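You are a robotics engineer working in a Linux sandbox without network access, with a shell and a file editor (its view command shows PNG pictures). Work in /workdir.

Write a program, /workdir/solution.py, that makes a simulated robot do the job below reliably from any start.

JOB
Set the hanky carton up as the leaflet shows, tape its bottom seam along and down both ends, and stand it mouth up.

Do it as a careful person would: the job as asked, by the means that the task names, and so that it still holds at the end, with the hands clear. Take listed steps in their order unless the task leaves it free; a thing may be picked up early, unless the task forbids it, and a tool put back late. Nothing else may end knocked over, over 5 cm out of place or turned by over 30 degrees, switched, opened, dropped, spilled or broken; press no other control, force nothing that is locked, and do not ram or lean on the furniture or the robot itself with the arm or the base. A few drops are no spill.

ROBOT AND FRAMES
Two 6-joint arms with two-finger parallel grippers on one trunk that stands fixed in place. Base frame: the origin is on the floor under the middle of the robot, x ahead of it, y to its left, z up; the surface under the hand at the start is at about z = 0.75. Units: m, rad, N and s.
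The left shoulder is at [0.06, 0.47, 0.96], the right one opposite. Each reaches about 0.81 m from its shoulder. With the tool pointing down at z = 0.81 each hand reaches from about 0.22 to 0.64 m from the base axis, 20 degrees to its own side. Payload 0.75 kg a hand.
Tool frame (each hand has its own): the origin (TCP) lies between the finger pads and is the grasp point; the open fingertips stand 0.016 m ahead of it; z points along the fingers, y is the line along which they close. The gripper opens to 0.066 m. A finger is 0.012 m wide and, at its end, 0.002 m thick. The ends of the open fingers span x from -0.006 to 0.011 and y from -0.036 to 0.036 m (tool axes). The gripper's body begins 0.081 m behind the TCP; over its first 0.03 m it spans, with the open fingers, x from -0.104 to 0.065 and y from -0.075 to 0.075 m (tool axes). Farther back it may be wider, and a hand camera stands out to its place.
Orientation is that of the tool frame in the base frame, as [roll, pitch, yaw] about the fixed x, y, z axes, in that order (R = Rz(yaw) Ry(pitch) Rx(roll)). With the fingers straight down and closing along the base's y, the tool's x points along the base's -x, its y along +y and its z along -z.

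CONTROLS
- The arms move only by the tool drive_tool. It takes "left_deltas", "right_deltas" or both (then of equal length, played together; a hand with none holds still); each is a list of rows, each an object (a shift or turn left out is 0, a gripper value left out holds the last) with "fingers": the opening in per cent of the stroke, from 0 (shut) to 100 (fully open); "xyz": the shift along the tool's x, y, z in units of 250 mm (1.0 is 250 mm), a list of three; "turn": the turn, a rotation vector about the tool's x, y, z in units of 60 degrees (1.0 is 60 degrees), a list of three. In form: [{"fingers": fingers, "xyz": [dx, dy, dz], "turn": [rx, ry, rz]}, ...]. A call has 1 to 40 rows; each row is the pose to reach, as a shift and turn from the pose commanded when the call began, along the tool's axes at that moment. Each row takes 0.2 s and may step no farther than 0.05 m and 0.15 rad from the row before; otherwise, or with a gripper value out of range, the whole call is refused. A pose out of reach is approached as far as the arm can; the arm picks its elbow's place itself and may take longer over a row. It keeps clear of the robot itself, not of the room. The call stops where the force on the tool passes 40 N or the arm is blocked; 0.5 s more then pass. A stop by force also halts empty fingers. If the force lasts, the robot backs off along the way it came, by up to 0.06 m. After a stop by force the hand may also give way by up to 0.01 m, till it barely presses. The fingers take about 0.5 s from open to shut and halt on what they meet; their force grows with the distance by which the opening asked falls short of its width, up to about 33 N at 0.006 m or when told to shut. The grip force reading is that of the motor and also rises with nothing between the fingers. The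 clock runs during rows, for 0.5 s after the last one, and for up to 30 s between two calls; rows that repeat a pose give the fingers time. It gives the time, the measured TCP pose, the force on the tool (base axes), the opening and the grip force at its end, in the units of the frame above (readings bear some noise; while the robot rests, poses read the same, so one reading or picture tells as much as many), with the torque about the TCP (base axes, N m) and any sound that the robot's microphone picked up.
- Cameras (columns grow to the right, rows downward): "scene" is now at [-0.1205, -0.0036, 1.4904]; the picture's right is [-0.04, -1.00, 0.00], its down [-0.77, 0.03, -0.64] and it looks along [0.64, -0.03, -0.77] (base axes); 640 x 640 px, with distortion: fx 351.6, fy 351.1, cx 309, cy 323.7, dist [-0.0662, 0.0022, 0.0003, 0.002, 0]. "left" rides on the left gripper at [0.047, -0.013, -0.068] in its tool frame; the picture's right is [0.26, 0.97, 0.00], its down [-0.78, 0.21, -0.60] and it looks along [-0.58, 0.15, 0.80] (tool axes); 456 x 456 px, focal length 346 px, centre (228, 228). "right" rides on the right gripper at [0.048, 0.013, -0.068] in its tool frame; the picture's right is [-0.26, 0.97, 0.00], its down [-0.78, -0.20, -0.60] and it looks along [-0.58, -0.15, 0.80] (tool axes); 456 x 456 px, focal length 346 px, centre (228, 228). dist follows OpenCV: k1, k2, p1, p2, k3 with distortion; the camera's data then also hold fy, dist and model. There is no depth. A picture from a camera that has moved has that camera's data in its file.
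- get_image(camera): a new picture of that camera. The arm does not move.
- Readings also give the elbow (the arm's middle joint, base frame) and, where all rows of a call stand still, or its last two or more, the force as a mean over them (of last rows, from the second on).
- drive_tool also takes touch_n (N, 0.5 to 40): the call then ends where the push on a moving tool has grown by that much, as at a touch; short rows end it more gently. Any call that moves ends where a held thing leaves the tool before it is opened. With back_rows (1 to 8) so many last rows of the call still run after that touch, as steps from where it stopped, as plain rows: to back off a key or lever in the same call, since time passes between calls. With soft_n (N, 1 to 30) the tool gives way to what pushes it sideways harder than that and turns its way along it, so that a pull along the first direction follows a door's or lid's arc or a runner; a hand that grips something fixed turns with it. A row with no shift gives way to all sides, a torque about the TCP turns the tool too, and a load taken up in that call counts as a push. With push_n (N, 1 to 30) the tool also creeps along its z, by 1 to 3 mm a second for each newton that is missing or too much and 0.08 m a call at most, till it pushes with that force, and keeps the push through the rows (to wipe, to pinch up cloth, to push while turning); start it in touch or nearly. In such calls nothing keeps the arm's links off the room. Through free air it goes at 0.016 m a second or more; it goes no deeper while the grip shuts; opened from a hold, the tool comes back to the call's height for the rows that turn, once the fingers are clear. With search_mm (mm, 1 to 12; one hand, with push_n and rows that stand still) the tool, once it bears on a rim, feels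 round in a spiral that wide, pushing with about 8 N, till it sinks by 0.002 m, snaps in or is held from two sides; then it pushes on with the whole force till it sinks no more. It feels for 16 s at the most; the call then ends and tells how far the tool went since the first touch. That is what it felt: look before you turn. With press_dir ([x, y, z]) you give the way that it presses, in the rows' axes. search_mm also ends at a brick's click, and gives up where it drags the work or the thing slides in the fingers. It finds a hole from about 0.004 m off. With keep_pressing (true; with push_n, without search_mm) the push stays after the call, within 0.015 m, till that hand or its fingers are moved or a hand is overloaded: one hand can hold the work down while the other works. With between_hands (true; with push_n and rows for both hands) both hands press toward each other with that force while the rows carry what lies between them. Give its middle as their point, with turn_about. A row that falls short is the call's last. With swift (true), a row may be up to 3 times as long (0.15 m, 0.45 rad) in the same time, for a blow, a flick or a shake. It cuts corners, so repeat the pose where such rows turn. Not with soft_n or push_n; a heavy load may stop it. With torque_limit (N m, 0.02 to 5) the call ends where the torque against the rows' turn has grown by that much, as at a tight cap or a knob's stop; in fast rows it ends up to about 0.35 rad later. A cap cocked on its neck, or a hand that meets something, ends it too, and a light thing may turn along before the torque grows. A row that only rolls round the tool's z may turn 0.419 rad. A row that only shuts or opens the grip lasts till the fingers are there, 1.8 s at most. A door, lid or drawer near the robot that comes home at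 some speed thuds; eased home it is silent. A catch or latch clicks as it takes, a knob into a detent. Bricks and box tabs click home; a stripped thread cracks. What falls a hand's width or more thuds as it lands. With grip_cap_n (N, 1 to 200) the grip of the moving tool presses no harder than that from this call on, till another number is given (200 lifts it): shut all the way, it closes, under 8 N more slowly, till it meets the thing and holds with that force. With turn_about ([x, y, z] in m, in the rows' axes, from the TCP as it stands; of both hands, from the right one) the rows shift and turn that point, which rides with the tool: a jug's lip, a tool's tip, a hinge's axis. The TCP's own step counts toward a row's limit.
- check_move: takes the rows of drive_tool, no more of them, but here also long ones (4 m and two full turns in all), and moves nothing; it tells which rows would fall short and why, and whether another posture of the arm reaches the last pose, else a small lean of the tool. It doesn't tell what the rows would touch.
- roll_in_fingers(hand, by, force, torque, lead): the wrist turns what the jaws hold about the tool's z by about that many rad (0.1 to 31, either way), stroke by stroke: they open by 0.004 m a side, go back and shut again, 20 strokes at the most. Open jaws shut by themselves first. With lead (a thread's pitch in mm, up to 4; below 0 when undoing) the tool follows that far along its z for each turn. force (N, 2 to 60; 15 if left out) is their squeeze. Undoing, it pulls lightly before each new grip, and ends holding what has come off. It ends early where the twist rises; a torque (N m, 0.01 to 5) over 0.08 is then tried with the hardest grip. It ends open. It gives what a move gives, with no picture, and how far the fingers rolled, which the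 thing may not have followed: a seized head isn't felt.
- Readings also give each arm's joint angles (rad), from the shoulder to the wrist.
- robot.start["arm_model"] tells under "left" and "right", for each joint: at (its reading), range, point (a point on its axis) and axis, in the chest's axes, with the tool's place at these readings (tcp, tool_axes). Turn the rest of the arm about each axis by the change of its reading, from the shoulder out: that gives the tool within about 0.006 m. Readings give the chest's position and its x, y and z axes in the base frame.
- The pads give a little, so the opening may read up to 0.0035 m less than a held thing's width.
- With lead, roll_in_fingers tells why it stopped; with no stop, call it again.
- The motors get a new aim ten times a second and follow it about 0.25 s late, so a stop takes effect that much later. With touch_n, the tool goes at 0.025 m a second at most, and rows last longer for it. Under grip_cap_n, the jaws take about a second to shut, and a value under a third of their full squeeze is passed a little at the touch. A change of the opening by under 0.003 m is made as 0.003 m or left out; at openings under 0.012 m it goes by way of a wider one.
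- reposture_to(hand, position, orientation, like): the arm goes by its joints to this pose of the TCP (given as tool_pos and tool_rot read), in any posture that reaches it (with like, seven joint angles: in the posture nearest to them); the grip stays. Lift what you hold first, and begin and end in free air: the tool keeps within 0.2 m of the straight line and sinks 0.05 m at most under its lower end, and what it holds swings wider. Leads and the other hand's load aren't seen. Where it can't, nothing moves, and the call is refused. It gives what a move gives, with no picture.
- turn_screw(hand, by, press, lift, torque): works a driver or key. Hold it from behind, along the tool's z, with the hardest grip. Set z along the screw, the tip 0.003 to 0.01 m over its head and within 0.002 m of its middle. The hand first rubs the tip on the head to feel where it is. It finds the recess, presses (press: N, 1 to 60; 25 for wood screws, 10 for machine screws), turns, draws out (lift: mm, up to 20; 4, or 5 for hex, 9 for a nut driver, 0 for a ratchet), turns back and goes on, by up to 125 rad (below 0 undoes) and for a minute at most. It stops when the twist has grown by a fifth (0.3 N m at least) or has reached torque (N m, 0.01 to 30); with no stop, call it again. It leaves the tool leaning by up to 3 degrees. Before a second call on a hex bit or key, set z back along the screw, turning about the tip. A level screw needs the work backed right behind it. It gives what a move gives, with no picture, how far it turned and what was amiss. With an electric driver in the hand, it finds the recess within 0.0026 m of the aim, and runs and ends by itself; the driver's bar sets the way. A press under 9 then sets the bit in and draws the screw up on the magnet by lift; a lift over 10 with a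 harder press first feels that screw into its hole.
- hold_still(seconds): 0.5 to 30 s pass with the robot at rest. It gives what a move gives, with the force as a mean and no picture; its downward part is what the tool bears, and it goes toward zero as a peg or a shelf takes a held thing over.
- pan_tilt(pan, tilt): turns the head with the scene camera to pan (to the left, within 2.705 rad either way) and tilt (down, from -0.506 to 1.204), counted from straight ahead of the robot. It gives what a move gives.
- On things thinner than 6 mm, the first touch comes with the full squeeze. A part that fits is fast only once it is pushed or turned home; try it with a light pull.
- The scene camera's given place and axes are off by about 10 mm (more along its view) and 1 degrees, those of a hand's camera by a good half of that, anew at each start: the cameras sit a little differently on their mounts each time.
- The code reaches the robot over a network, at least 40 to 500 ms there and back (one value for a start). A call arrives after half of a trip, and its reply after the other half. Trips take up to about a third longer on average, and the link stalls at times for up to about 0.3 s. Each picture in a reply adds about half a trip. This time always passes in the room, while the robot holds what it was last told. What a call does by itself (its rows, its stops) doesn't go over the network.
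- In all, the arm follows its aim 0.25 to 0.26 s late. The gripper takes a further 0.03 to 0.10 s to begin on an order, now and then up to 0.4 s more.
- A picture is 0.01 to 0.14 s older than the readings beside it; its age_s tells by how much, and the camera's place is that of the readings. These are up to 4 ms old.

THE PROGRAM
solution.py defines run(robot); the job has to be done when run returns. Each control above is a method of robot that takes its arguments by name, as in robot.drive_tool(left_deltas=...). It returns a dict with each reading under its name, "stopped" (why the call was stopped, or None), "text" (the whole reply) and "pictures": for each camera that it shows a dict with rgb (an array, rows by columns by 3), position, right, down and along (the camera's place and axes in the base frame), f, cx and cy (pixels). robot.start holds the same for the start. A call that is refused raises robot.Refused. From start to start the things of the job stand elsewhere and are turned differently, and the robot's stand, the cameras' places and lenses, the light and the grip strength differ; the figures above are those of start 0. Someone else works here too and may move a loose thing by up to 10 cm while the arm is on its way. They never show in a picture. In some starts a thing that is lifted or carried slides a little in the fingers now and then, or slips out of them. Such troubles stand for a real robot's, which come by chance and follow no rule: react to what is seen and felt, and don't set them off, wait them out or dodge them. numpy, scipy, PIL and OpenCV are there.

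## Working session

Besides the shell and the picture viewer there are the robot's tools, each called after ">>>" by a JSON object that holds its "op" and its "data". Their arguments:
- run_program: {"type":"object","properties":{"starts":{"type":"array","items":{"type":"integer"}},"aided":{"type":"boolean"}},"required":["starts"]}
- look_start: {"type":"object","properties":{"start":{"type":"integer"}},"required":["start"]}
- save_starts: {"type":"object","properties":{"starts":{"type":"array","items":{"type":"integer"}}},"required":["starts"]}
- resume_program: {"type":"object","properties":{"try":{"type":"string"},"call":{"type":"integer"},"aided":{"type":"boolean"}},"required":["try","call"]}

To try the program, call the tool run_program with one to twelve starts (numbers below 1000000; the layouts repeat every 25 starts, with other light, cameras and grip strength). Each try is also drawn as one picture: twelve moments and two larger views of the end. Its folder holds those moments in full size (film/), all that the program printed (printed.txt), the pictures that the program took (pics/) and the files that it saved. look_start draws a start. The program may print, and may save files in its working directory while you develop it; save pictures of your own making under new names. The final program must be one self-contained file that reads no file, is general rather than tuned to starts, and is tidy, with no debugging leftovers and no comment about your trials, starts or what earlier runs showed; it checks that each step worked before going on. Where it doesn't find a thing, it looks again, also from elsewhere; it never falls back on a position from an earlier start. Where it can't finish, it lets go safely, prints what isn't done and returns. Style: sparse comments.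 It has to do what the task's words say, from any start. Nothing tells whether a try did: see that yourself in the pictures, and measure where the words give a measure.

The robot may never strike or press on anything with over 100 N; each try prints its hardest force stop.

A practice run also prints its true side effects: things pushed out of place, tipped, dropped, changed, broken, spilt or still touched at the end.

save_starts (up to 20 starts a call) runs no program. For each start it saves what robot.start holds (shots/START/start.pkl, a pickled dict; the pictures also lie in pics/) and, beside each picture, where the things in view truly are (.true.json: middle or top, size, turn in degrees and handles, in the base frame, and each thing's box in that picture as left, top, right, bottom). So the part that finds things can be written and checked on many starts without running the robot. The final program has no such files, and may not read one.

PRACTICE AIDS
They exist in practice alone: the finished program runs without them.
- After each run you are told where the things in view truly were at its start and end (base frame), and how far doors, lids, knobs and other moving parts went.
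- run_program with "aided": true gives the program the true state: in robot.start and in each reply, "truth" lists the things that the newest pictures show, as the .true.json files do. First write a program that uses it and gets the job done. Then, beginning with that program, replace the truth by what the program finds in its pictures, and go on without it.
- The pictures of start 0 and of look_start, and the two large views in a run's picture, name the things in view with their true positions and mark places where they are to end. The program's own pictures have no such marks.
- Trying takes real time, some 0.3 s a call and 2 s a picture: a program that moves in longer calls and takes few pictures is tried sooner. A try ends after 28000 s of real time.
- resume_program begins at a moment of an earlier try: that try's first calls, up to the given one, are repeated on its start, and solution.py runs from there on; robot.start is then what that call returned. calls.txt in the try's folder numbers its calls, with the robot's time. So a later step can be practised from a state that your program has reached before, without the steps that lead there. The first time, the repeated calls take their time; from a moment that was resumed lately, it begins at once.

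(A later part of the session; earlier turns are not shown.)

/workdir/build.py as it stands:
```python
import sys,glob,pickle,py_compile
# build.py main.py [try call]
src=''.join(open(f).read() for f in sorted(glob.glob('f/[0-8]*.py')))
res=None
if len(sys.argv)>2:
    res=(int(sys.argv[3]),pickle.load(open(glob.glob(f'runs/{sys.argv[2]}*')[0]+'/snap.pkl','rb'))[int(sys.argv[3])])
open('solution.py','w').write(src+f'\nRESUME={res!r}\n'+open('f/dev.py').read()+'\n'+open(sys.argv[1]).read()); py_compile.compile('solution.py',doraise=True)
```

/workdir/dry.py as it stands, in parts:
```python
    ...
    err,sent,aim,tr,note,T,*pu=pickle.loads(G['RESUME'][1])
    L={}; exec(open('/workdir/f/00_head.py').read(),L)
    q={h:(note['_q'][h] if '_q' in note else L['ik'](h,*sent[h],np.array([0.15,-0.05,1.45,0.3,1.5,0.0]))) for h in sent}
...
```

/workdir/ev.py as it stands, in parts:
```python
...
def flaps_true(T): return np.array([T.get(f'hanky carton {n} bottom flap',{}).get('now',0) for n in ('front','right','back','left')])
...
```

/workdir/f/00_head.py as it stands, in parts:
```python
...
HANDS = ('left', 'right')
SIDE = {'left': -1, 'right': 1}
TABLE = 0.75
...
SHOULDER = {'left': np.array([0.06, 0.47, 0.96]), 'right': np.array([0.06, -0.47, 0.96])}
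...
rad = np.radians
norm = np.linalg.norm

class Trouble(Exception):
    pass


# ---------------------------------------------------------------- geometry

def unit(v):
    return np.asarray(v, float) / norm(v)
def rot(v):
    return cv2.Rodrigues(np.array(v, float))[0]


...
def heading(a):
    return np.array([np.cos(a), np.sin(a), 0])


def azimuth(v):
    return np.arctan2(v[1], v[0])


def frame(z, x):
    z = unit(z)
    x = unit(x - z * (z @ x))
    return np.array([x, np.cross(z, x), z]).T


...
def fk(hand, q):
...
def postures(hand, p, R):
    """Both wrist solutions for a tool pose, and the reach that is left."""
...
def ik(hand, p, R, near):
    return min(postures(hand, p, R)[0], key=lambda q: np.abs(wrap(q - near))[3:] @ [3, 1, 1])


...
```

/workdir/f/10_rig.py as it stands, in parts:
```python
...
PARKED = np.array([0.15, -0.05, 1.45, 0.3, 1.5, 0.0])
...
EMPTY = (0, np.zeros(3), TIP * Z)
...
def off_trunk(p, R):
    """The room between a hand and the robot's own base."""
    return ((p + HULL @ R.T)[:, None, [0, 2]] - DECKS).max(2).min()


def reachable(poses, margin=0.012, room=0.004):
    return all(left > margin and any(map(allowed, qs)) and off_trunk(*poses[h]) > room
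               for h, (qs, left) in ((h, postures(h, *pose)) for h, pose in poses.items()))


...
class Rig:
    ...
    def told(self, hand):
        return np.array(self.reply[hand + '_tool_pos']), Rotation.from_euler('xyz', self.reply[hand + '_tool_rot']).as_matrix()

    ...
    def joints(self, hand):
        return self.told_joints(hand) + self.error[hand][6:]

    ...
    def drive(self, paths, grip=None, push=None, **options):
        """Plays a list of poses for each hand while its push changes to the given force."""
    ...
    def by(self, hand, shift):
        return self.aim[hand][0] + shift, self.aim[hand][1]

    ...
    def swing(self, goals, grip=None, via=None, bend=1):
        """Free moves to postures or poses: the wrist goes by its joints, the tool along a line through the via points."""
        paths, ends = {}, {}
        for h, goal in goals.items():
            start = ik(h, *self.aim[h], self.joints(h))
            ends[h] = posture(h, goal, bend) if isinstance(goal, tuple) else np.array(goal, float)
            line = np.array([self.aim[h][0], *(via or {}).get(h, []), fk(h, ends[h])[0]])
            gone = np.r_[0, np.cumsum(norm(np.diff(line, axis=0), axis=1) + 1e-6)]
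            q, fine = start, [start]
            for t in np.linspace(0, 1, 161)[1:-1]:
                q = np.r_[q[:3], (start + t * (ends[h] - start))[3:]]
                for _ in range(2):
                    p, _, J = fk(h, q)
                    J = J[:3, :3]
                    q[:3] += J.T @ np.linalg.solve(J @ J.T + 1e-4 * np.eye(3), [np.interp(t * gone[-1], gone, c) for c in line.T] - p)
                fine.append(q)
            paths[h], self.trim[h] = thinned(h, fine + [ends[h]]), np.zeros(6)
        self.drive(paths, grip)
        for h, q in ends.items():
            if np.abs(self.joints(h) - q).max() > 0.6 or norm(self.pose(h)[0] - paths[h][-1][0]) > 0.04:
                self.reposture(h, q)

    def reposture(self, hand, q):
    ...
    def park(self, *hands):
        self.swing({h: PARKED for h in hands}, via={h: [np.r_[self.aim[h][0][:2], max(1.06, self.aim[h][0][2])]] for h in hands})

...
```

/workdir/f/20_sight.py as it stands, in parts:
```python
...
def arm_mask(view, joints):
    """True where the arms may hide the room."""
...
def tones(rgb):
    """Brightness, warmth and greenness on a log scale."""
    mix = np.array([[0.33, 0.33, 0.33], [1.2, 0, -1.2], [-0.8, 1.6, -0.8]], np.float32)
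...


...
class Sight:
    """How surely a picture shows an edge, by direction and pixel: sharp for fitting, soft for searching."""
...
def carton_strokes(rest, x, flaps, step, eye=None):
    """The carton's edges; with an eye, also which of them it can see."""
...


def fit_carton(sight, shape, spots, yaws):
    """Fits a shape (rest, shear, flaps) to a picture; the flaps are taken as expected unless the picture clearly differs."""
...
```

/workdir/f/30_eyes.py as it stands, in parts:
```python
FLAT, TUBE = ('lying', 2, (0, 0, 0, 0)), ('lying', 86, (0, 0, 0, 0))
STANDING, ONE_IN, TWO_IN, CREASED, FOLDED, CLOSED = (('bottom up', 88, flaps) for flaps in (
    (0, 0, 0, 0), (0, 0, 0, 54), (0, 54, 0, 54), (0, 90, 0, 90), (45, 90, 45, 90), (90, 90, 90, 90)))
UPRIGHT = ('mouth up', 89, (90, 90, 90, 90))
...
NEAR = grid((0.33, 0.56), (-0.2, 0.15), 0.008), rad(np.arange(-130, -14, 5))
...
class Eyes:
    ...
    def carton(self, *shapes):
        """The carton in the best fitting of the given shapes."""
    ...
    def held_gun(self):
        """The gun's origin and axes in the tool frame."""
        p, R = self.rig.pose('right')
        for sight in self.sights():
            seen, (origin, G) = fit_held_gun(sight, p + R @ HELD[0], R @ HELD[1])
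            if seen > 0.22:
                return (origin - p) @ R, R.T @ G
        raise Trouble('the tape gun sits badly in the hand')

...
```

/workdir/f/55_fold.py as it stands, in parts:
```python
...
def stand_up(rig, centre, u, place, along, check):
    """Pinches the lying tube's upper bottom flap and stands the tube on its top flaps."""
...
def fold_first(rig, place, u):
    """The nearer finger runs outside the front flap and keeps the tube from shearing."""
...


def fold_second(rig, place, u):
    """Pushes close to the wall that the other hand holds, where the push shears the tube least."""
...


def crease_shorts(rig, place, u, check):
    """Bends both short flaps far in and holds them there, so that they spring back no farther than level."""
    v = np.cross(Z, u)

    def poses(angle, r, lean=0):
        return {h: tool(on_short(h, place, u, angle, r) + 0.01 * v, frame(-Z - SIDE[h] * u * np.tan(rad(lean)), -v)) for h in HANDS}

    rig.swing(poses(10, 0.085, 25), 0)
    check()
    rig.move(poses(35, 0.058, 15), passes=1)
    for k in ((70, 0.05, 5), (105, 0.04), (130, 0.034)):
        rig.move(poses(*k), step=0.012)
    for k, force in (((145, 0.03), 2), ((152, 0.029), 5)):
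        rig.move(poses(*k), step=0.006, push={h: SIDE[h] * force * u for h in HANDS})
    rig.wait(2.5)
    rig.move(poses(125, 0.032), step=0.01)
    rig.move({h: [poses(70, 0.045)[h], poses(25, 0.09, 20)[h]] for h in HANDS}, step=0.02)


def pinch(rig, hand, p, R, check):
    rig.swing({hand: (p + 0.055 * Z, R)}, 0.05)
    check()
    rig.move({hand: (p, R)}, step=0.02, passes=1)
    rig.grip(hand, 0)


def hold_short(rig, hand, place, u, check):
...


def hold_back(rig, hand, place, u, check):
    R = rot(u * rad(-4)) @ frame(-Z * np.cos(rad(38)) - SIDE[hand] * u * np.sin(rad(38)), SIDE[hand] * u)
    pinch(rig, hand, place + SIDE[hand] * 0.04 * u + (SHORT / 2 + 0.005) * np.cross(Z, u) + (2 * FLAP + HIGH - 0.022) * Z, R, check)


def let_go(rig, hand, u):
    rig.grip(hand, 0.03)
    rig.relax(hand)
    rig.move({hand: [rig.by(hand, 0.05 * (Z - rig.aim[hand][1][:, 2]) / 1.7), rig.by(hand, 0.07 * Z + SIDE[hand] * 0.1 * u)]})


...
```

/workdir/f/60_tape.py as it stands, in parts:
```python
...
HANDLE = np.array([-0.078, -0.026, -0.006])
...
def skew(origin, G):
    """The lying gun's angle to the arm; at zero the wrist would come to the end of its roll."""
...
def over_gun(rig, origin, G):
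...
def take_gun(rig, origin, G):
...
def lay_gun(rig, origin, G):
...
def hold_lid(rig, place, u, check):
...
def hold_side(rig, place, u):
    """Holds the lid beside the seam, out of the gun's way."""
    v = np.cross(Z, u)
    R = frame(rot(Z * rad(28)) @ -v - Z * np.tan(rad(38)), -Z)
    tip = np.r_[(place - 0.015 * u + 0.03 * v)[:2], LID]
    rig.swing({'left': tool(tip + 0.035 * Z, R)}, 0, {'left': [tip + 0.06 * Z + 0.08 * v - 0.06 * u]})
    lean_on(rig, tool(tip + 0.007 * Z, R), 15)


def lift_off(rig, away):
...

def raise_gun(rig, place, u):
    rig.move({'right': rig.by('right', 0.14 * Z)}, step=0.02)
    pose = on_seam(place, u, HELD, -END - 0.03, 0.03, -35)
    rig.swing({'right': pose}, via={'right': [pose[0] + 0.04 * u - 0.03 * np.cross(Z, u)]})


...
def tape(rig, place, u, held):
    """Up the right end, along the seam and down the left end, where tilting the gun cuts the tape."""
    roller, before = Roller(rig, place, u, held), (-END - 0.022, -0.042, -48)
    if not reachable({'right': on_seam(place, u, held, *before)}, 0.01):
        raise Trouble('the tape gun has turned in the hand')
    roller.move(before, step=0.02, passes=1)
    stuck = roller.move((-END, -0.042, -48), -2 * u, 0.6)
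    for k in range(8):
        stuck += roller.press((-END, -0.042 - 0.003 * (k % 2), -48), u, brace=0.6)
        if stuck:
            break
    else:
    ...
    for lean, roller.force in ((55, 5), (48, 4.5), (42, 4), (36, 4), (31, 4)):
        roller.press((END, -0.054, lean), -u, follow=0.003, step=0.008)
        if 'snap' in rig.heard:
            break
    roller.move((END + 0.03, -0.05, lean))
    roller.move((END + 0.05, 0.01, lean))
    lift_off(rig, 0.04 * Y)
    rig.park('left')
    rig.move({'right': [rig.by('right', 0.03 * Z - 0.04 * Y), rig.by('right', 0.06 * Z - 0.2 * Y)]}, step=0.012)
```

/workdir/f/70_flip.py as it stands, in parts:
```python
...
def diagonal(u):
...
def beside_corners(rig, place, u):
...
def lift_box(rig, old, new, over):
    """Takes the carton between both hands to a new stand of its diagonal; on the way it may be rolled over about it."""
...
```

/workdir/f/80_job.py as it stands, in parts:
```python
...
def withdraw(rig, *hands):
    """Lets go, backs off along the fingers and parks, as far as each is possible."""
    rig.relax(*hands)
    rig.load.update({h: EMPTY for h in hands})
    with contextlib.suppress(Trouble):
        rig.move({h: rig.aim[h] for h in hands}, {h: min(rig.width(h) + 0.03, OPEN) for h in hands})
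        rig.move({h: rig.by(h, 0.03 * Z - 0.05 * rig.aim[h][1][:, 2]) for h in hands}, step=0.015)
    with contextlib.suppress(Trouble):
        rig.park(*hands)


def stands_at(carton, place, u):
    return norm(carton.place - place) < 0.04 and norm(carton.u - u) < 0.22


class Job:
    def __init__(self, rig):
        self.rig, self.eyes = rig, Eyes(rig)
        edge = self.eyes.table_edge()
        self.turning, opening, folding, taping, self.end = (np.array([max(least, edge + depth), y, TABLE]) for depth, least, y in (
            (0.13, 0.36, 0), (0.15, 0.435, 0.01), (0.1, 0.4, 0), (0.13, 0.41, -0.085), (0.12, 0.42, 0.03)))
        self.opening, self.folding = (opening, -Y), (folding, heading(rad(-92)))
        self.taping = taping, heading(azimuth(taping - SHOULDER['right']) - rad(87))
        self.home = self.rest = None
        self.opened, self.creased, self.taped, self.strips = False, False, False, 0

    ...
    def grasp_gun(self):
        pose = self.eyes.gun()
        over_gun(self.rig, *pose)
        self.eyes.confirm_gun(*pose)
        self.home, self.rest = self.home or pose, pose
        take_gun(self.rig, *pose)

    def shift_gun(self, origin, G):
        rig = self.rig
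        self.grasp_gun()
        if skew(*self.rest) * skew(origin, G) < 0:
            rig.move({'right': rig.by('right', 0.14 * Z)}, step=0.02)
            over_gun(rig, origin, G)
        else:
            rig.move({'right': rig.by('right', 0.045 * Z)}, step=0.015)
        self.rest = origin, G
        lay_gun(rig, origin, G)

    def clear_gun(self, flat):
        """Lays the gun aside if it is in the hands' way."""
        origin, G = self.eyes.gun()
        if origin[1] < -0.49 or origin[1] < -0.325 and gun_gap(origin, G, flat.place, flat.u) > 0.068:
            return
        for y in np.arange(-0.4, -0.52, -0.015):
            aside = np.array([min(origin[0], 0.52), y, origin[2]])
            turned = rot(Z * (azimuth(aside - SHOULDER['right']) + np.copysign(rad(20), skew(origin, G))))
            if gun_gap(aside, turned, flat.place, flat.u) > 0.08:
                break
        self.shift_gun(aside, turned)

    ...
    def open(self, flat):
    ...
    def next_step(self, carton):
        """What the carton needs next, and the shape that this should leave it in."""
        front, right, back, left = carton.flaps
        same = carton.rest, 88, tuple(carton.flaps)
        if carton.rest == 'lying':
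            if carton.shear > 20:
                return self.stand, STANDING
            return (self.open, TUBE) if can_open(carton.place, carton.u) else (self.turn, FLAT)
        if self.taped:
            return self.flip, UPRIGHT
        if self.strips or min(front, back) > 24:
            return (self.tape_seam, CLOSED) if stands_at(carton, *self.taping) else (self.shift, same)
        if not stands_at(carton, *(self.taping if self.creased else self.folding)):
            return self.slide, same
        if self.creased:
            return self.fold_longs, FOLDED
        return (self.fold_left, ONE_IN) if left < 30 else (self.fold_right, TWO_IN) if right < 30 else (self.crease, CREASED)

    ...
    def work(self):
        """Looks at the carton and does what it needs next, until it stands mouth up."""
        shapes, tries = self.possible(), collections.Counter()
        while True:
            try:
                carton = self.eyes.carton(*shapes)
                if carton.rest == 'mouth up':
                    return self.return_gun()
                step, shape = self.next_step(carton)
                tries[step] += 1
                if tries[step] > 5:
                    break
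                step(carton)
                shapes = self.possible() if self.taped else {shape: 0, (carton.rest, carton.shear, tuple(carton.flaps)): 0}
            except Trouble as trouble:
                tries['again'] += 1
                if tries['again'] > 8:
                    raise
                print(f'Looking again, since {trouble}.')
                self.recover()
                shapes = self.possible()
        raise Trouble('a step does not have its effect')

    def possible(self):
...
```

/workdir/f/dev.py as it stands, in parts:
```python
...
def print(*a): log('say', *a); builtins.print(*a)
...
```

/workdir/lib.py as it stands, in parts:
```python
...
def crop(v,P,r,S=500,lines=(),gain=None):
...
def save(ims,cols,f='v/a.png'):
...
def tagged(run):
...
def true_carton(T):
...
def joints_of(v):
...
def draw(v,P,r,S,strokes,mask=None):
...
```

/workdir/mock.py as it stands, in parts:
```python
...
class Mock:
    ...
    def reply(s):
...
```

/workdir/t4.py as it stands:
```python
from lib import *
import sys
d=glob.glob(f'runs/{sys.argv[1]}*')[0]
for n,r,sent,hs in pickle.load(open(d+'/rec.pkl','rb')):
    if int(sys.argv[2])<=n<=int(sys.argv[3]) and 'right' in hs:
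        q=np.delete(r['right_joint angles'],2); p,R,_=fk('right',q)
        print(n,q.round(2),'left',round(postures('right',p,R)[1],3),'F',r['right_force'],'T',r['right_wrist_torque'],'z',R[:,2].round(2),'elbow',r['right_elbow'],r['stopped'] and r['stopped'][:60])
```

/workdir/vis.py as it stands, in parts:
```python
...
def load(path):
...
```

```bash
cd /workdir && ./LL 076_start109 229 238 170; python3 t4.py 076_start109 229 238 | cut -c1-70; for d in runs/076* runs/077_start1{03,12,13,19} runs/079*; do echo -n "$(grep -c reposture $d/calls.txt) "; done; grep "as far as" runs/075_start31/log.txt | cut -c1-200
```

```text
229 see bottom up [405 -88] -43 W88 [90 90 90 90] q0.42/264 d[-1 5] 0 W=89 bB=90 fB=90 lB=91 rB=91  (8s)
say step flip
say contrast [0.2  0.22 0.25 0.26 0.32 0.36 0.42 0.45 0.51 0.56]
230 see seam True (0s)
say contrast [0.76 0.82 0.79 0.06]
231 see tail True (0s)
  !! 232 drive_tool right hand out of reach, approached as far as the arm can: row 11 (row 11: the arm can't take that pose from this posture; short by 0.01 m and 0.07 ra
234 sw l[341 79 866] e[-1 1 -3] F[-0 -0 2] w66 r[464 -254 864] e[-3 0 -5] F[-4 0 1] w66 W=89 bB=90 fB=90 lB=91 rB=91 [357 -145 875] -43/90
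235 see bottom up [405 -88] -43 W87 [90 90 90 90] q0.40/246 d[-1 5] 0 W=89 bB=90 fB=90 lB=91 rB=91  (4s)
say contrast [0.26 0.44 0.54 0.02]
236 see tail True (0s)
-- lift_box
238 m l[357 34 863] e[-2 0 -6] F[-0 1 -3] W=89 bB=90 fB=90 lB=91 rB=91 [357 -145 875] -43/90
232 [ 0.46 -0.11  2.19 -0.6   0.03  0.18] left 0.278 F [0.1, 1.0, 1.3]
237 [ 0.19  0.7   1.6  -2.   -1.35  0.89] left 0.143 F [4.2, 0.6, -2.9
238 [ 0.19  0.69  1.6  -2.   -1.36  0.89] left 0.142 F [0.5, 0.6, -2.4
0 0 0 0 0 0 0 2 0 0 0 0 0 0 0 0 0 0   !! 213 drive_tool right hand out of reach, approached as far as the arm can: row 11 (row 11: the arm can't take that pose from this posture; short by 0.012 m and 0.087 rad)
```

```bash
cd /workdir && python3 - <<'E'
s=open('f/10_rig.py').read()
s=s.replace('''        short = [int(k) for part in re.findall('as far as the arm can: ([^(]*)', text) for k in re.findall(r'\\d+', part)]
        if self.reply['stopped'] or len(poses) in short:
            self.sent.update({h: self.told(h) for h in rows})
            self.relax(*rows)
            raise Trouble(self.reply['stopped'] or 'a pose is out of reach')
''','''        if self.reply['stopped'] or 'as far as the arm can' in text:
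            self.sent.update({h: self.told(h) for h in rows})
            self.relax(*rows)
            raise Trouble(self.reply['stopped']) if self.reply['stopped'] else OutOfReach('a pose is out of reach')
''')
s=s.replace('''        self.drive(paths, grip)
        for h, q in ends.items():
            if np.abs(self.joints(h) - q).max() > 0.6 or norm(self.pose(h)[0] - paths[h][-1][0]) > 0.04:
                self.reposture(h, q)
''','''        with contextlib.suppress(OutOfReach):
            self.drive(paths, grip)
        for h, q in ends.items():
            p, R = paths[h][-1]
            if np.abs(self.joints(h) - q).max() > 0.6 or norm(self.pose(h)[0] - p) > 0.04 or norm(self.aim[h][0] - p) > 1e-6:
                high = p + np.clip(1.02 - p[2], 0, 0.12) * Z, R
                self.reposture(h, ik(h, *high, q) if reachable({h: high}) else q)
                self.move({h: (p, R)}, grip, step=0.025)
''')
open('f/10_rig.py','w').write(s)
s=open('f/00_head.py').read()
s=s.replace('''class Trouble(Exception):
    pass
''','''class Trouble(Exception):
    pass


class OutOfReach(Trouble):
    pass
''')
open('f/00_head.py','w').write(s)
s=open('f/55_fold.py').read()
s=s.replace("rig.by(hand, 0.05 * (Z - rig.aim[hand][1][:, 2]) / 1.7), rig.by(hand, 0.07 * Z + SIDE[hand] * 0.1 * u)","rig.by(hand, 0.01 * Z - 0.045 * rig.aim[hand][1][:, 2]), rig.by(hand, 0.07 * Z + SIDE[hand] * 0.1 * u)")
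open('f/55_fold.py','w').write(s)
s=open('f/60_tape.py').read()
s=s.replace("frame(rot(Z * rad(28)) @ -v - Z * np.tan(rad(38)), -Z)","frame(rot(Z * rad(30)) @ -v - Z * np.tan(rad(34)), -Z)")
open('f/60_tape.py','w').write(s)
E
cat > t9.py <<'E'
from lib import *
class Fake(Rig):
    def __init__(s): s.aim={h:fk(h,PARKED)[:2] for h in HANDS}; s.m={h:[] for h in HANDS}; s.push={h:0*Z for h in HANDS}
    def note(s,h,pose): s.m[h].append((postures(h,*pose)[1],off_trunk(*pose))); s.aim[h]=pose
    def move(s,ways,*a,**k):
        for h,w in ways.items():
            for pose in (w if isinstance(w,list) else [w]): s.note(h,pose)
    def swing(s,goals,*a,**k):
        for h,g in goals.items(): s.note(h,g if isinstance(g,tuple) else fk(h,g)[:2])
    def grip(s,*a,**k): return 0.02
    def relax(s,*a): pass
    def wait(s,*a): pass
    def force(s,h): return 18*Z
    def pose(s,h): return s.aim[h]
    def out(s,name):
        r=name+' '+' '.join(f'{h[0]}{min(x[0] for x in m)*1000:.0f}/{min(x[1] for x in m)*1000:.0f}' for h,m in s.m.items() if m); s.m={h:[] for h in HANDS}; return r
no=lambda:0
if __name__=='__main__':
  for x,y,yaw in [(0.42,0,-92),(0.44,0.005,-94),(0.41,0.015,-90),(0.43,0.02,-92),(0.43,0.035,-92),(0.43,0.02,-86),(0.40,0,-92),(0.385,0,-92),(0.385,0.015,-92)]:
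    f=Fake(); P=np.array([x,y,TABLE]); u=heading(rad(yaw)); o=[]
    stand_up(f,np.array([0.47,0.01,TABLE+0.073]),-Y,P,u,no); let_go(f,'right',-Y); o.append(f.out('stand'))
    hold_short(f,'right',P,u,no); fold_first(f,P,u); let_go(f,'right',u); o.append(f.out('first'))
    hold_back(f,'left',P,u,no); fold_second(f,P,u); let_go(f,'left',u); o.append(f.out('second'))
    crease_shorts(f,P,u,no); o.append(f.out('crease'))
    print(x,y,yaw,' | '.join(o))
  for x,y in ((0.39,-0.095),(0.42,-0.122),(0.43,-0.13)):
    f=Fake(); P=np.array([x,y,TABLE]); u=heading(azimuth(P-SHOULDER['right'])-rad(88.5)); o=[]
    hold_back(f,'left',P,u,no); let_go(f,'left',u); o.append(f.out('slide'))
    hold_lid(f,P,u,no); o.append(f.out('lid')); hold_side(f,P,u); lift_off(f,0.04*Y); o.append(f.out('side'))
    beside_corners(f,P,u); lift_box(f,(P,diagonal(u)),(np.array([0.44,0.03,TABLE]),heading(rad(-84))),True); o.append(f.out('flip'))
    print(x,y,' | '.join(o))
E
python3 t9.py
```

```text
0.42 0 -92 stand r23/33 | first l148/130 r66/197 | second l12/233 r111/168 | crease l21/187 r25/184
0.44 0.005 -94 stand r11/33 | first l133/145 r52/200 | second l-7/245 r100/176 | crease l10/188 r10/187
0.41 0.015 -90 stand r17/33 | first l167/118 r60/192 | second l33/233 r105/164 | crease l40/178 r19/178
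0.43 0.02 -92 stand r5/33 | first l152/140 r46/200 | second l14/233 r94/176 | crease l28/187 r4/187
0.43 0.035 -92 stand r-4/33 | first l160/140 r36/200 | second l21/233 r86/176 | crease l38/187 r-6/187
0.43 0.02 -86 stand r-12/33 | first l163/133 r44/200 | second l32/233 r77/176 | crease l34/187 r-1/187
0.4 0 -92 stand r38/33 | first l161/115 r76/177 | second l27/226 r126/150 | crease l34/170 r37/164
0.385 0 -92 stand r49/33 | first l171/115 r84/166 | second l38/211 r136/146 | crease l43/157 r46/157
0.385 0.015 -92 stand r41/33 | first l179/115 r73/166 | second l46/211 r128/146 | crease l54/157 r35/157
0.39 -0.095 slide l80/167 | lid l93/119 | side l78/157 | flip l115/52 r107/143
0.42 -0.122 slide l41/181 | lid l65/122 | side l24/175 | flip l115/74 r107/143
0.43 -0.13 slide l29/187 | lid l55/133 | side l7/188 | flip l115/86 r107/143
```

```bash
cd /workdir && for d in runs/076* runs/077*; do echo "$(basename $d) $(grep -o 'edge 0\.[0-9]*' $d/log.txt) $(grep -B1 '^say step' $d/log.txt | grep -o 'up \[[-0-9 ]*\] -[0-9]*' | head -6 | sed 's/up //' | tr '\n' ' ')"; done
```

```text
076_start100 edge 0.270 [398 -3] -92 [400 -5] -91 [410 -2] -92 [413 -3] -91 [408 -4] -90 [403 -84] -39 
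076_start101 edge 0.224 [397 -2] -92 [398 -6] -90 [402 -7] -89 [400 -8] -89 [406 -85] -39 [400 -92] -43 
076_start103 edge 0.274 [397 -2] -92 [392 -8] -88 [384 -10] -88 [383 -11] -88 [404 -85] -39 [396 -95] -43 
076_start104 edge 0.222 [398 -5] -93 [399 -10] -93 [404 -11] -93 [401 -9] -92 [407 -87] -40 [400 -95] -42 
076_start105 edge 0.324 [425 -0] -92 [430 -2] -92 [433 -6] -91 [431 -5] -91 [451 -91] -45 [440 -99] -47 
076_start107 edge 0.216 [398 -3] -92 [397 -3] -92 [398 0] -92 [398 -5] -87 [400 -5] -86 [403 -8] -85 
076_start108 edge 0.220 [399 -5] -90 [398 -5] -89 [403 -7] -86 [402 -9] -84 [405 -86] -39 [403 -90] -40 
076_start109 edge 0.268 [402 1] -91 [404 -0] -92 [404 3] -91 [400 6] -92 [408 -85] -40 [406 -89] -43 
077_start103 edge 0.274 [401 0] -92 [392 -3] -89 [386 -6] -87 [383 -5] -87 [409 -84] -40 [404 -89] -42 
077_start107 edge 0.216 
077_start110 edge 0.216 [398 -4] -92 [398 -7] -92 [398 -7] -92 [395 -10] -91 [405 -85] -39 [397 -96] -42 
077_start111 edge 0.222 [393 -1] -91 [391 -4] -90 [390 -1] -92 [386 -3] -90 [404 -83] -40 [396 -94] -41 
077_start112 edge 0.270 [400 -3] -92 [398 -5] -92 [405 2] -91 [403 2] -91 [407 -85] -40 [394 -96] -44 
077_start113 edge 0.268 [400 -0] -92 [402 -2] -93 [405 2] -92 [402 1] -91 [405 -86] -39 [395 -98] -41 
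077_start114 edge 0.316 [423 1] -93 [428 -1] -94 [438 4] -94 [440 6] -92 [428 5] -42 [427 12] -93 
077_start116 edge 0.226 [389 -4] -91 [380 -6] -88 [366 -3] -87 [363 -4] -86 [398 -82] -38 [395 -89] -39 
077_start119 edge 0.276 [399 -1] -93 [401 -7] -91 [409 -7] -90 [406 -7] -90 [406 -82] -39 [402 -87] -43 
```

```bash
cd /workdir && grep -E "see (bottom|held)|^say|!!" runs/076_start107/log.txt | cut -c1-150 | sed -n 8,50p
```

```text
112 293s see bottom up [398 -4] -92 W85 [0 0 3 0] q0.34/189 d[2 -10] 0 W=85   (6s)
116 302s see bottom up [394 -11] -91 W82 [ 0 -3  3  0] q0.31/151 d[1 -16] -0 W=87   (6s)
129 324s see bottom up [397 -3] -92 W91 [ 0  0  3 51] q0.35/190 d[3 -8] -0 W=90 lB=49  (13s)
say step fold_right
131 339s see bottom up [397 -3] -92 W91 [ 0  0  3 51] q0.31/167 d[2 -9] 0 W=90 lB=49  (6s)
146 364s see bottom up [398 0] -92 W85 [-3  3  3 48] q0.33/176 d[3 -11] 1 W=86 lB=49 rB=52  (10s)
say step fold_right
148 376s see bottom up [398 0] -92 W85 [-3  3  3 48] q0.33/172 d[3 -11] 0 W=86 lB=49 rB=52  (7s)
163 399s see bottom up [398 -5] -87 W89 [-3  9  3 48] q0.30/139 d[2 -10] 1 W=89 lB=49 rB=55  (10s)
say step fold_right
165 410s see bottom up [398 -5] -88 W90 [-3  9  3 48] q0.30/138 d[2 -9] 0 W=89 lB=49 rB=55  (5s)
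180 433s see bottom up [400 -5] -86 W86 [-3  9  3 48] q0.31/148 d[3 -10] 1 W=87 lB=49 rB=57  (10s)
say step fold_right
182 444s see bottom up [400 -5] -87 W87 [-3  9  3 48] q0.30/143 d[3 -10] 0 W=87 lB=49 rB=57  (5s)
196 466s see bottom up [403 -8] -85 W92 [ 0 57  0 51] q0.34/174 d[-2 -9] -0 W=92 lB=49 rB=58  (7s)
say step crease
198 477s see bottom up [403 -8] -86 W92 [ 0 57  0 51] q0.33/160 d[-2 -9] -1 W=92 lB=49 rB=58  (6s)
209 496s see bottom up [399 -7] -85 W89 [ 0 93  0 93] q0.30/135 d[-1 -10] -0 W=89 lB=91 rB=91  (8s)
say step slide
212 510s see bottom up [399 -7] -86 W90 [ 0 93  0 93] q0.31/151 d[-1 -9] -0 W=89 lB=91 rB=91  (5s)
218 522s see bottom up [404 -82] -40 W86 [ 0 93  0 90] q0.38/274 d[-1 -9] -0 W=87 lB=91 rB=91  (8s)
say step fold_longs
220 533s see bottom up [404 -82] -40 W86 [ 0 93  0 90] q0.40/293 d[-1 -9] -0 W=87 lB=91 rB=91  (4s)
229 547s see bottom up [403 -82] -41 W88 [45 90 48 90] q0.51/344 d[0 -9] 0 W=89 bB=46 fB=45 lB=91 rB=91  (8s)
say step tape_seam
232 560s see bottom up [402 -82] -41 W87 [45 99 45 87] q0.41/201 d[-1 -8] -0 W=89 bB=46 fB=45 lB=91 rB=91  (5s)
243 591s see bottom up [403 -83] -41 W89 [90 90 90 90] q0.40/172 d[-0 -9] -0 W=89 bB=90 fB=90 lB=91 rB=91  (7s)
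246 606s see held [4 -0 1] [-1.3 20.3  1.2] (2s)
  !! 249 drive_tool stopped in row 4 (right hand): the arm was blocked; the commanded pose is now the measured one
say Looking again, since stopped in row 4 (right hand): the arm was blocked; the commanded pose is now the measured one.
  !! 255 drive_tool stopped in row 4 (right hand): the force on the tool passed its limit at 40 N (the readings are from after the stop); the commande
259 628s see bottom up [385 -63] -46 W87 [48 87 54 90] q0.54/387 d[0 -8] -0 W=87 bB=53 fB=53 lB=91 rB=91  (9s)
say step tape_seam
262 640s see bottom up [385 -63] -46 W86 [45 87 54 87] q0.48/257 d[1 -8] -0 W=87 bB=53 fB=53 lB=91 rB=91  (4s)
say Looking again, since the tape gun is not to be seen.
276 674s see bottom up [383 -61] -46 W87 [48 87 54 90] q0.51/356 d[0 -8] -0 W=87 bB=53 fB=53 lB=91 rB=91  (11s)
say step tape_seam
279 688s see bottom up [384 -61] -46 W87 [48 87 54 87] q0.48/254 d[0 -8] -0 W=87 bB=53 fB=53 lB=91 rB=91  (5s)
say Looking again, since the tape gun is not to be seen.
293 722s see bottom up [382 -60] -46 W87 [48 87 54 87] q0.55/396 d[1 -9] 0 W=87 bB=53 fB=53 lB=91 rB=91  (8s)
say step tape_seam
296 734s see bottom up [382 -60] -46 W87 [48 87 54 87] q0.45/237 d[1 -9] 0 W=87 bB=53 fB=53 lB=91 rB=91  (4s)
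say Looking again, since the tape gun is not to be seen.
```

```bash
cd /workdir && cat ev.py | head -40; cat > t10.py <<'E'
from lib import *
ims=[]
for run,n in (('076_start107',146),('077_start114',150)):
    v=[v for v in tagged(run) if v.n==n][0]; c,u,_,W=true_carton(v.T)
    s=Sight(v,arm_mask(v,joints_of(v)),tones(v.rgb))
    ims.append(crop(v,c+0.06*Z,60,420))
    for sh in (ONE_IN,TWO_IN):
        f=fit_carton(s,sh,*NEAR); print(f)
        st,shown=carton_strokes(f.rest,np.r_[f.place[:2],azimuth(f.u),f.shear],f.flaps,0.009,v.p); ims.append(draw(v,c+0.06*Z,60,420,st[shown]))
save(ims,3)
E
python3 t10.py
```

```text
from lib import *
import time
def flaps_true(T): return np.array([T.get(f'hanky carton {n} bottom flap',{}).get('now',0) for n in ('front','right','back','left')])
NAMES='FLAT TUBE STANDING ONE_IN TWO_IN CREASED FOLDED CLOSED UPRIGHT'.split()
if __name__=='__main__':
  for r in sys.argv[1].split(','):
    V=[v for v in tagged(r) if v.tag=='carton']; done=set()
    for v in V:
        c,u,m,W=true_carton(v.T); fl=flaps_true(v.T)
        k=(0 if W<20 else 1) if abs(m[2])<0.5 else 8 if m[2]>0 else 2+int(np.argmin([np.abs(np.array(s[2])-fl).sum() for s in SHAPES[2:8]]))
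        key=(k,round(azimuth(u)*1.2),v.H['left'][0][0][1]>0.3 and k==7)
        if key in done or k==0: continue
        done.add(key); S=Sight(v,arm_mask(v,joints_of(v)),tones(v.rgb))
        F={j:fit_carton(S,SHAPES[j],*NEAR) for j in (k-1,k,k+1) if j<9}; b=max(F.values(),key=lambda f:f.merit)
        bad=np.abs(b.flaps-fl).max()>20 and 1<k<8 or b.rest!=SHAPES[k][0]
        print('BAD' if bad else '   ',r[9:],v.n,NAMES[k][:4],b.flaps,f'd{((b.place-c)[:2]*1000).round(0)}',' '.join(f'{f.merit:.0f}/{f.seen:.2f}' for f in F.values()),flush=True)
Carton(rest='bottom up', shear=np.float64(86.44707700302007), flaps=array([ 0, 54,  0, 51]), place=array([0.394, 0.001, 0.75 ]), u=array([-0.049, -0.999,  0.   ]), seen=np.float64(0.2816039869264603), merit=np.float64(103.82833717470115))
Carton(rest='bottom up', shear=np.float64(86.142842891332), flaps=array([ 0, 54,  0, 48]), place=array([0.394, 0.001, 0.75 ]), u=array([-0.043, -0.999,  0.   ]), seen=np.float64(0.29169446672017507), merit=np.float64(127.61965540948579))
Carton(rest='bottom up', shear=np.float64(86.64812826787833), flaps=array([ 0,  0,  0, 54]), place=array([0.435, 0.005, 0.75 ]), u=array([-0.073, -0.997,  0.   ]), seen=np.float64(0.29655824810134795), merit=np.float64(119.43049541476428))
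Carton(rest='bottom up', shear=np.float64(87.03834076106865), flaps=array([ 0, 54,  0, 54]), place=array([0.435, 0.005, 0.75 ]), u=array([-0.073, -0.997,  0.   ]), seen=np.float64(0.3154779389213797), merit=np.float64(137.64524367380577))
```

View /workdir/v/a.png

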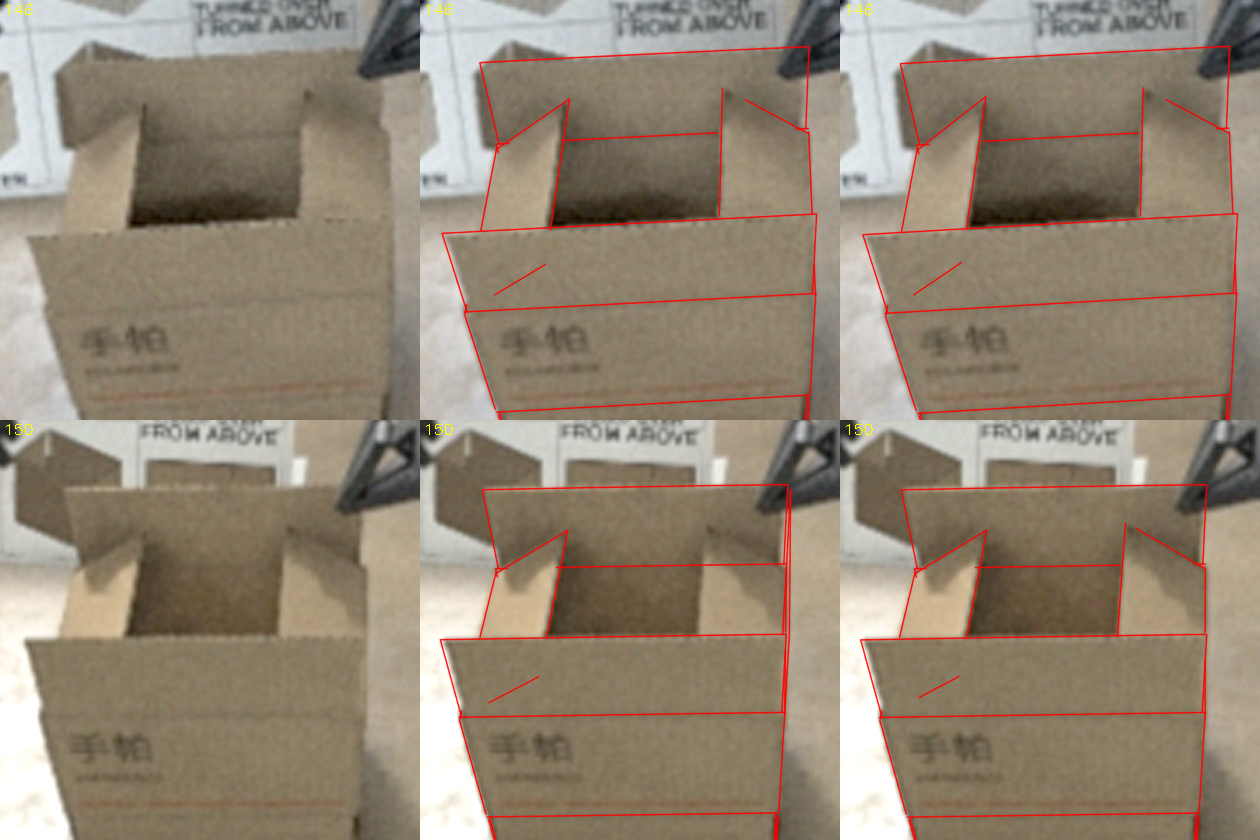

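```bash
cd /workdir && cat >> lib.py <<'E'
def avg_sight(V,v,layers=tones,least=0.03):
    S=[w for w in V if w.name=='scene' and v.n-3<w.n<=v.n]
    return Sight(v,arm_mask(v,joints_of(v)),layers(np.mean([w.rgb for w in S],0)),least)
E
cat > t10.py <<'E'
from lib import *
from ev import flaps_true
import multiprocessing as mp
def job(run):
    V=tagged(run); out=[]; done=set()
    for v in V:
        if v.tag!='carton' or 'hanky carton back wall' not in v.T: continue
        c,u,m,W=true_carton(v.T); fl=flaps_true(v.T)
        if m[2]>-0.9 or fl[0]>20 or fl[1]>70: continue
        k=(fl[1]>30,fl[3]>30)
        if k in done: continue
        done.add(k); s=avg_sight(V,v)
        F=[fit_carton(s,sh,*NEAR) for sh in (STANDING,ONE_IN,TWO_IN)]
        out.append(f'{run} {v.n} {fl.round()} '+' '.join(f'{f.merit:.0f}{f.flaps[[1,3]]}W{f.shear:.0f}' for f in F))
    return '\n'.join(out)
with mp.Pool(2) as p:
    for r in p.map(job,['077_start114','077_start110','077_start116','077_start119']): print(r)
E
time python3 t10.py
```

```text
077_start114 104 [ 0. -0. -1.  0.] 212[-6  3]W86 197[-6  3]W86 182[-6  3]W86
077_start114 128 [ 1. -0. -1. 53.] 156[-3 51]W90 179[-3 54]W91 163[-3 54]W91
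077_start114 150 [-1. 54. -1. 53.] 131[57 51]W86 146[54 54]W87 160[54 54]W87
077_start110 86 [ 0.  0. -1.  0.] 210[9 0]W84 202[-3  3]W88 187[-3  3]W88
077_start110 111 [ 1. -0. -1. 50.] 169[ 0 48]W89 183[ 0 54]W92 171[ 0 51]W91
077_start110 131 [-1. 54. -1. 50.] 149[57 51]W87 169[54 51]W88 184[54 51]W88
077_start116 86 [ 1.  0. -1.  0.] 211[6 0]W85 178[3 3]W86 189[60  0]W85
077_start116 109 [ 1. -1. -1. 50.] 148[ 0 51]W88 164[ 0 54]W88 149[ 0 54]W88
077_start116 130 [-1. 53. -1. 50.] 137[63 45]W86 141[54 51]W88 157[54 51]W88
077_start119 87 [ 0. -0. -1.  0.] 220[0 0]W85 205[0 0]W85 194[45  0]W85
077_start119 110 [ 1. -1. -1. 50.] 175[ 0 48]W87 190[ 0 48]W87 163[-3 51]W88
077_start119 130 [-1. 55. -1. 50.] 191[57 48]W87 206[57 48]W87 202[54 51]W88
real	2m0.681s
user	3m45.795s
sys	0m8.664s
```

```bash
cd /workdir && python3 - <<'E'
s=open('f/10_rig.py').read()
s=s.replace('''        if self.reply['stopped'] or 'as far as the arm can' in text:
''','''        if 'left the tool' in text:
            self.load['right'] = EMPTY
        if self.reply['stopped'] or 'as far as the arm can' in text:
''')
open('f/10_rig.py','w').write(s)
s=open('f/55_fold.py').read()
s=s.replace("rig.swing({hand: (p + 0.055 * Z, R)}, 0.05)","rig.swing({hand: (p + 0.015 * Z - 0.045 * R[:, 2], R)}, 0.05)")
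open('f/55_fold.py','w').write(s)
s=open('f/60_tape.py').read()
s=s.replace("held, *before)}, 0.01):","held, *before)}, 0.004):")
s=s.replace("rig.by('right', 0.06 * Z - 0.2 * Y)]}, step=0.012)","rig.by('right', 0.06 * Z - 0.2 * Y + 0.06 * X)]}, step=0.012)")
s=s.replace('''def raise_gun(rig, place, u):
    rig.move({'right': rig.by('right', 0.14 * Z)}, step=0.02)
''','''def raise_gun(rig, place, u):
    rig.move({'right': rig.by('right', (0.14 if rig.aim['right'][0][1] < place[1] - 0.22 else 0.26) * Z)}, step=0.02)
''')
open('f/60_tape.py','w').write(s)
s=open('f/30_eyes.py').read()
s=s.replace('''            if seen > 0.22:
                return (origin - p) @ R, R.T @ G
''','''            if seen > 0.22 and norm(origin + G @ HANDLE - p) < 0.015:
                return (origin - p) @ R, R.T @ G
''')
open('f/30_eyes.py','w').write(s)
s=open('f/80_job.py').read()
s=s.replace('''        self.turning, opening, folding, taping, self.end = (np.array([max(least, edge + depth), y, TABLE]) for depth, least, y in (
            (0.13, 0.36, 0), (0.15, 0.435, 0.01), (0.1, 0.4, 0), (0.13, 0.41, -0.085), (0.12, 0.42, 0.03)))
        self.opening, self.folding = (opening, -Y), (folding, heading(rad(-92)))
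        self.taping = taping, heading(azimuth(taping - SHOULDER['right']) - rad(87))
''','''        self.turning, opening, folding, self.end = (np.array([max(least, edge + depth), y, TABLE]) for depth, least, y in (
            (0.13, 0.36, 0), (0.15, 0.435, 0.01), (0.097, 0.4, 0), (0.12, 0.42, 0.03)))
        self.opening, self.folding = (opening, -Y), (folding, heading(rad(-92)))
        bearing = np.arccos((max(0.395, edge + 0.1) - SHOULDER['right'][0]) / 0.502)
        self.taping = np.r_[SHOULDER['right'][:2], TABLE] + 0.502 * heading(bearing), heading(bearing - rad(89))
''')
s=s.replace('''        self.home, self.rest = self.home or pose, pose
        take_gun(self.rig, *pose)
''','''        self.home, self.rest = self.home or pose, self.rest or pose
        take_gun(self.rig, *pose)
        return pose
''')
s=s.replace('''        rig = self.rig
        self.grasp_gun()
        if skew(*self.rest) * skew(origin, G) < 0:
            rig.move({'right': rig.by('right', 0.14 * Z)}, step=0.02)
            over_gun(rig, origin, G)
        else:
            rig.move({'right': rig.by('right', 0.045 * Z)}, step=0.015)
        self.rest = origin, G
        lay_gun(rig, origin, G)
''','''        rig, self.rest = self.rig, (origin, G)
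        if skew(*self.grasp_gun()) * skew(origin, G) < 0:
            rig.move({'right': rig.by('right', 0.14 * Z)}, step=0.02)
            over_gun(rig, origin, G)
        else:
            rig.move({'right': rig.by('right', 0.045 * Z)}, step=0.015)
        lay_gun(rig, origin, G)
''')
s=s.replace("origin[1] < -0.325 and","origin[1] < self.taping[0][1] - 0.235 and")
s=s.replace("if tries[step] > 5:","if tries[step] > 7:").replace("if tries['again'] > 8:","if tries['again'] > 12:")
s=s.replace('''                shapes = self.possible() if self.taped else {shape: 0, (carton.rest, carton.shear, tuple(carton.flaps)): 0}
''','''                shapes = self.possible() if self.taped else {shape, (carton.rest, carton.shear, shape[2])}
''')
s=s.replace('''        rig.park(*hands)


def stands_at''','''        rig.park(*hands)
        for h in hands:
            rig.reposture(h, PARKED)


def stands_at''')
open('f/80_job.py','w').write(s)
E
grep -n "shapes = " f/80_job.py
```

```text
201:                shapes = self.possible() if self.taped else {shape, (carton.rest, carton.shear, shape[2])}
208:                shapes = self.possible()
```

```bash
cd /workdir && python3 - <<'E'
s=open('f/80_job.py').read()
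s=s.replace('''                step, shape = self.next_step(carton)
''','''                step, *shapes = self.next_step(carton)
''')
s=s.replace('''                shapes = self.possible() if self.taped else {shape, (carton.rest, carton.shear, shape[2])}
''','')
s=s.replace('"""What the carton needs next, and the shape that this should leave it in."""','"""What the carton needs next, and the shapes to look for after that."""')
s=s.replace("return self.stand, STANDING","return self.stand, STANDING, TUBE")
s=s.replace("return (self.open, TUBE) if","return (self.open, TUBE, FLAT) if")
s=s.replace("return self.flip, UPRIGHT","return self.flip, UPRIGHT, CLOSED")
open('f/80_job.py','w').write(s)
E
cat m/a.py; python3 t9.py | tail -12; python3 build.py m/a.py
```

```text
def main(robot):
    real_run(robot)
0.42 0 -92 stand r23/33 | first l148/130 r69/197 | second l25/233 r111/168 | crease l21/187 r25/184
0.44 0.005 -94 stand r11/33 | first l133/145 r55/200 | second l5/245 r100/176 | crease l10/188 r10/187
0.41 0.015 -90 stand r17/33 | first l167/118 r64/192 | second l47/233 r105/164 | crease l40/178 r19/178
0.43 0.02 -92 stand r5/33 | first l152/140 r50/200 | second l26/233 r94/176 | crease l28/187 r4/187
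0.43 0.035 -92 stand r-4/33 | first l160/140 r40/200 | second l33/233 r86/176 | crease l38/187 r-6/187
0.43 0.02 -86 stand r-12/33 | first l163/133 r49/200 | second l46/233 r77/176 | crease l34/187 r-1/187
0.4 0 -92 stand r38/33 | first l161/115 r80/177 | second l40/226 r126/150 | crease l34/170 r37/164
0.385 0 -92 stand r49/33 | first l171/115 r87/166 | second l52/211 r136/146 | crease l43/157 r46/157
0.385 0.015 -92 stand r41/33 | first l179/115 r77/166 | second l59/211 r128/146 | crease l54/157 r35/157
0.39 -0.095 slide l102/167 | lid l93/119 | side l78/157 | flip l115/52 r107/143
0.42 -0.122 slide l62/181 | lid l65/122 | side l24/175 | flip l115/74 r107/143
0.43 -0.13 slide l48/187 | lid l55/133 | side l7/188 | flip l115/86 r107/143
```

```bash
cd /workdir && cat > t11.py <<'E'
from t9 import *
f=Fake(); P=np.array([0.44,0.005,TABLE]); u=heading(rad(-94))
def sh(n): print(n,{h:[round(x[0]*1000) for x in m] for h,m in f.m.items()}); f.out('')
stand_up(f,np.array([0.47,0.01,TABLE+0.073]),-Y,np.array([0.42,0,TABLE]),u,no); let_go(f,'right',-Y); sh('stand')
hold_back(f,'left',P,u,no); let_go(f,'left',u); sh('hold')
crease_shorts(f,P,u,no); sh('crease')
E
python3 t11.py
```

```text
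stand {'left': [], 'right': [294, 241, 246, 29, 38, 43, 41, 63]}
hold {'left': [5, 11, 6, 25], 'right': []}
crease {'left': [56, 39, 18, 20, 32, 38, 40, 30, 10, 34], 'right': [70, 46, 20, 21, 33, 41, 44, 32, 10, 43]}
```

```bash
cd /workdir && python3 - <<'E'
s=open('f/55_fold.py').read()
s=s.replace("frame(-Z * np.cos(rad(38)) - SIDE[hand] * u * np.sin(rad(38)), SIDE[hand] * u)","frame(-Z * np.cos(rad(43)) - SIDE[hand] * u * np.sin(rad(43)), SIDE[hand] * u)")
s=s.replace("poses(70, 0.045)[h]","poses(70, 0.045, 7)[h]")
open('f/55_fold.py','w').write(s)
E
python3 t11.py; python3 build.py m/a.py
```

```text
stand {'left': [], 'right': [294, 241, 246, 29, 38, 43, 41, 63]}
hold {'left': [17, 21, 19, 34], 'right': []}
crease {'left': [56, 39, 18, 20, 32, 38, 40, 30, 27, 34], 'right': [70, 46, 20, 21, 33, 41, 44, 32, 30, 43]}
```

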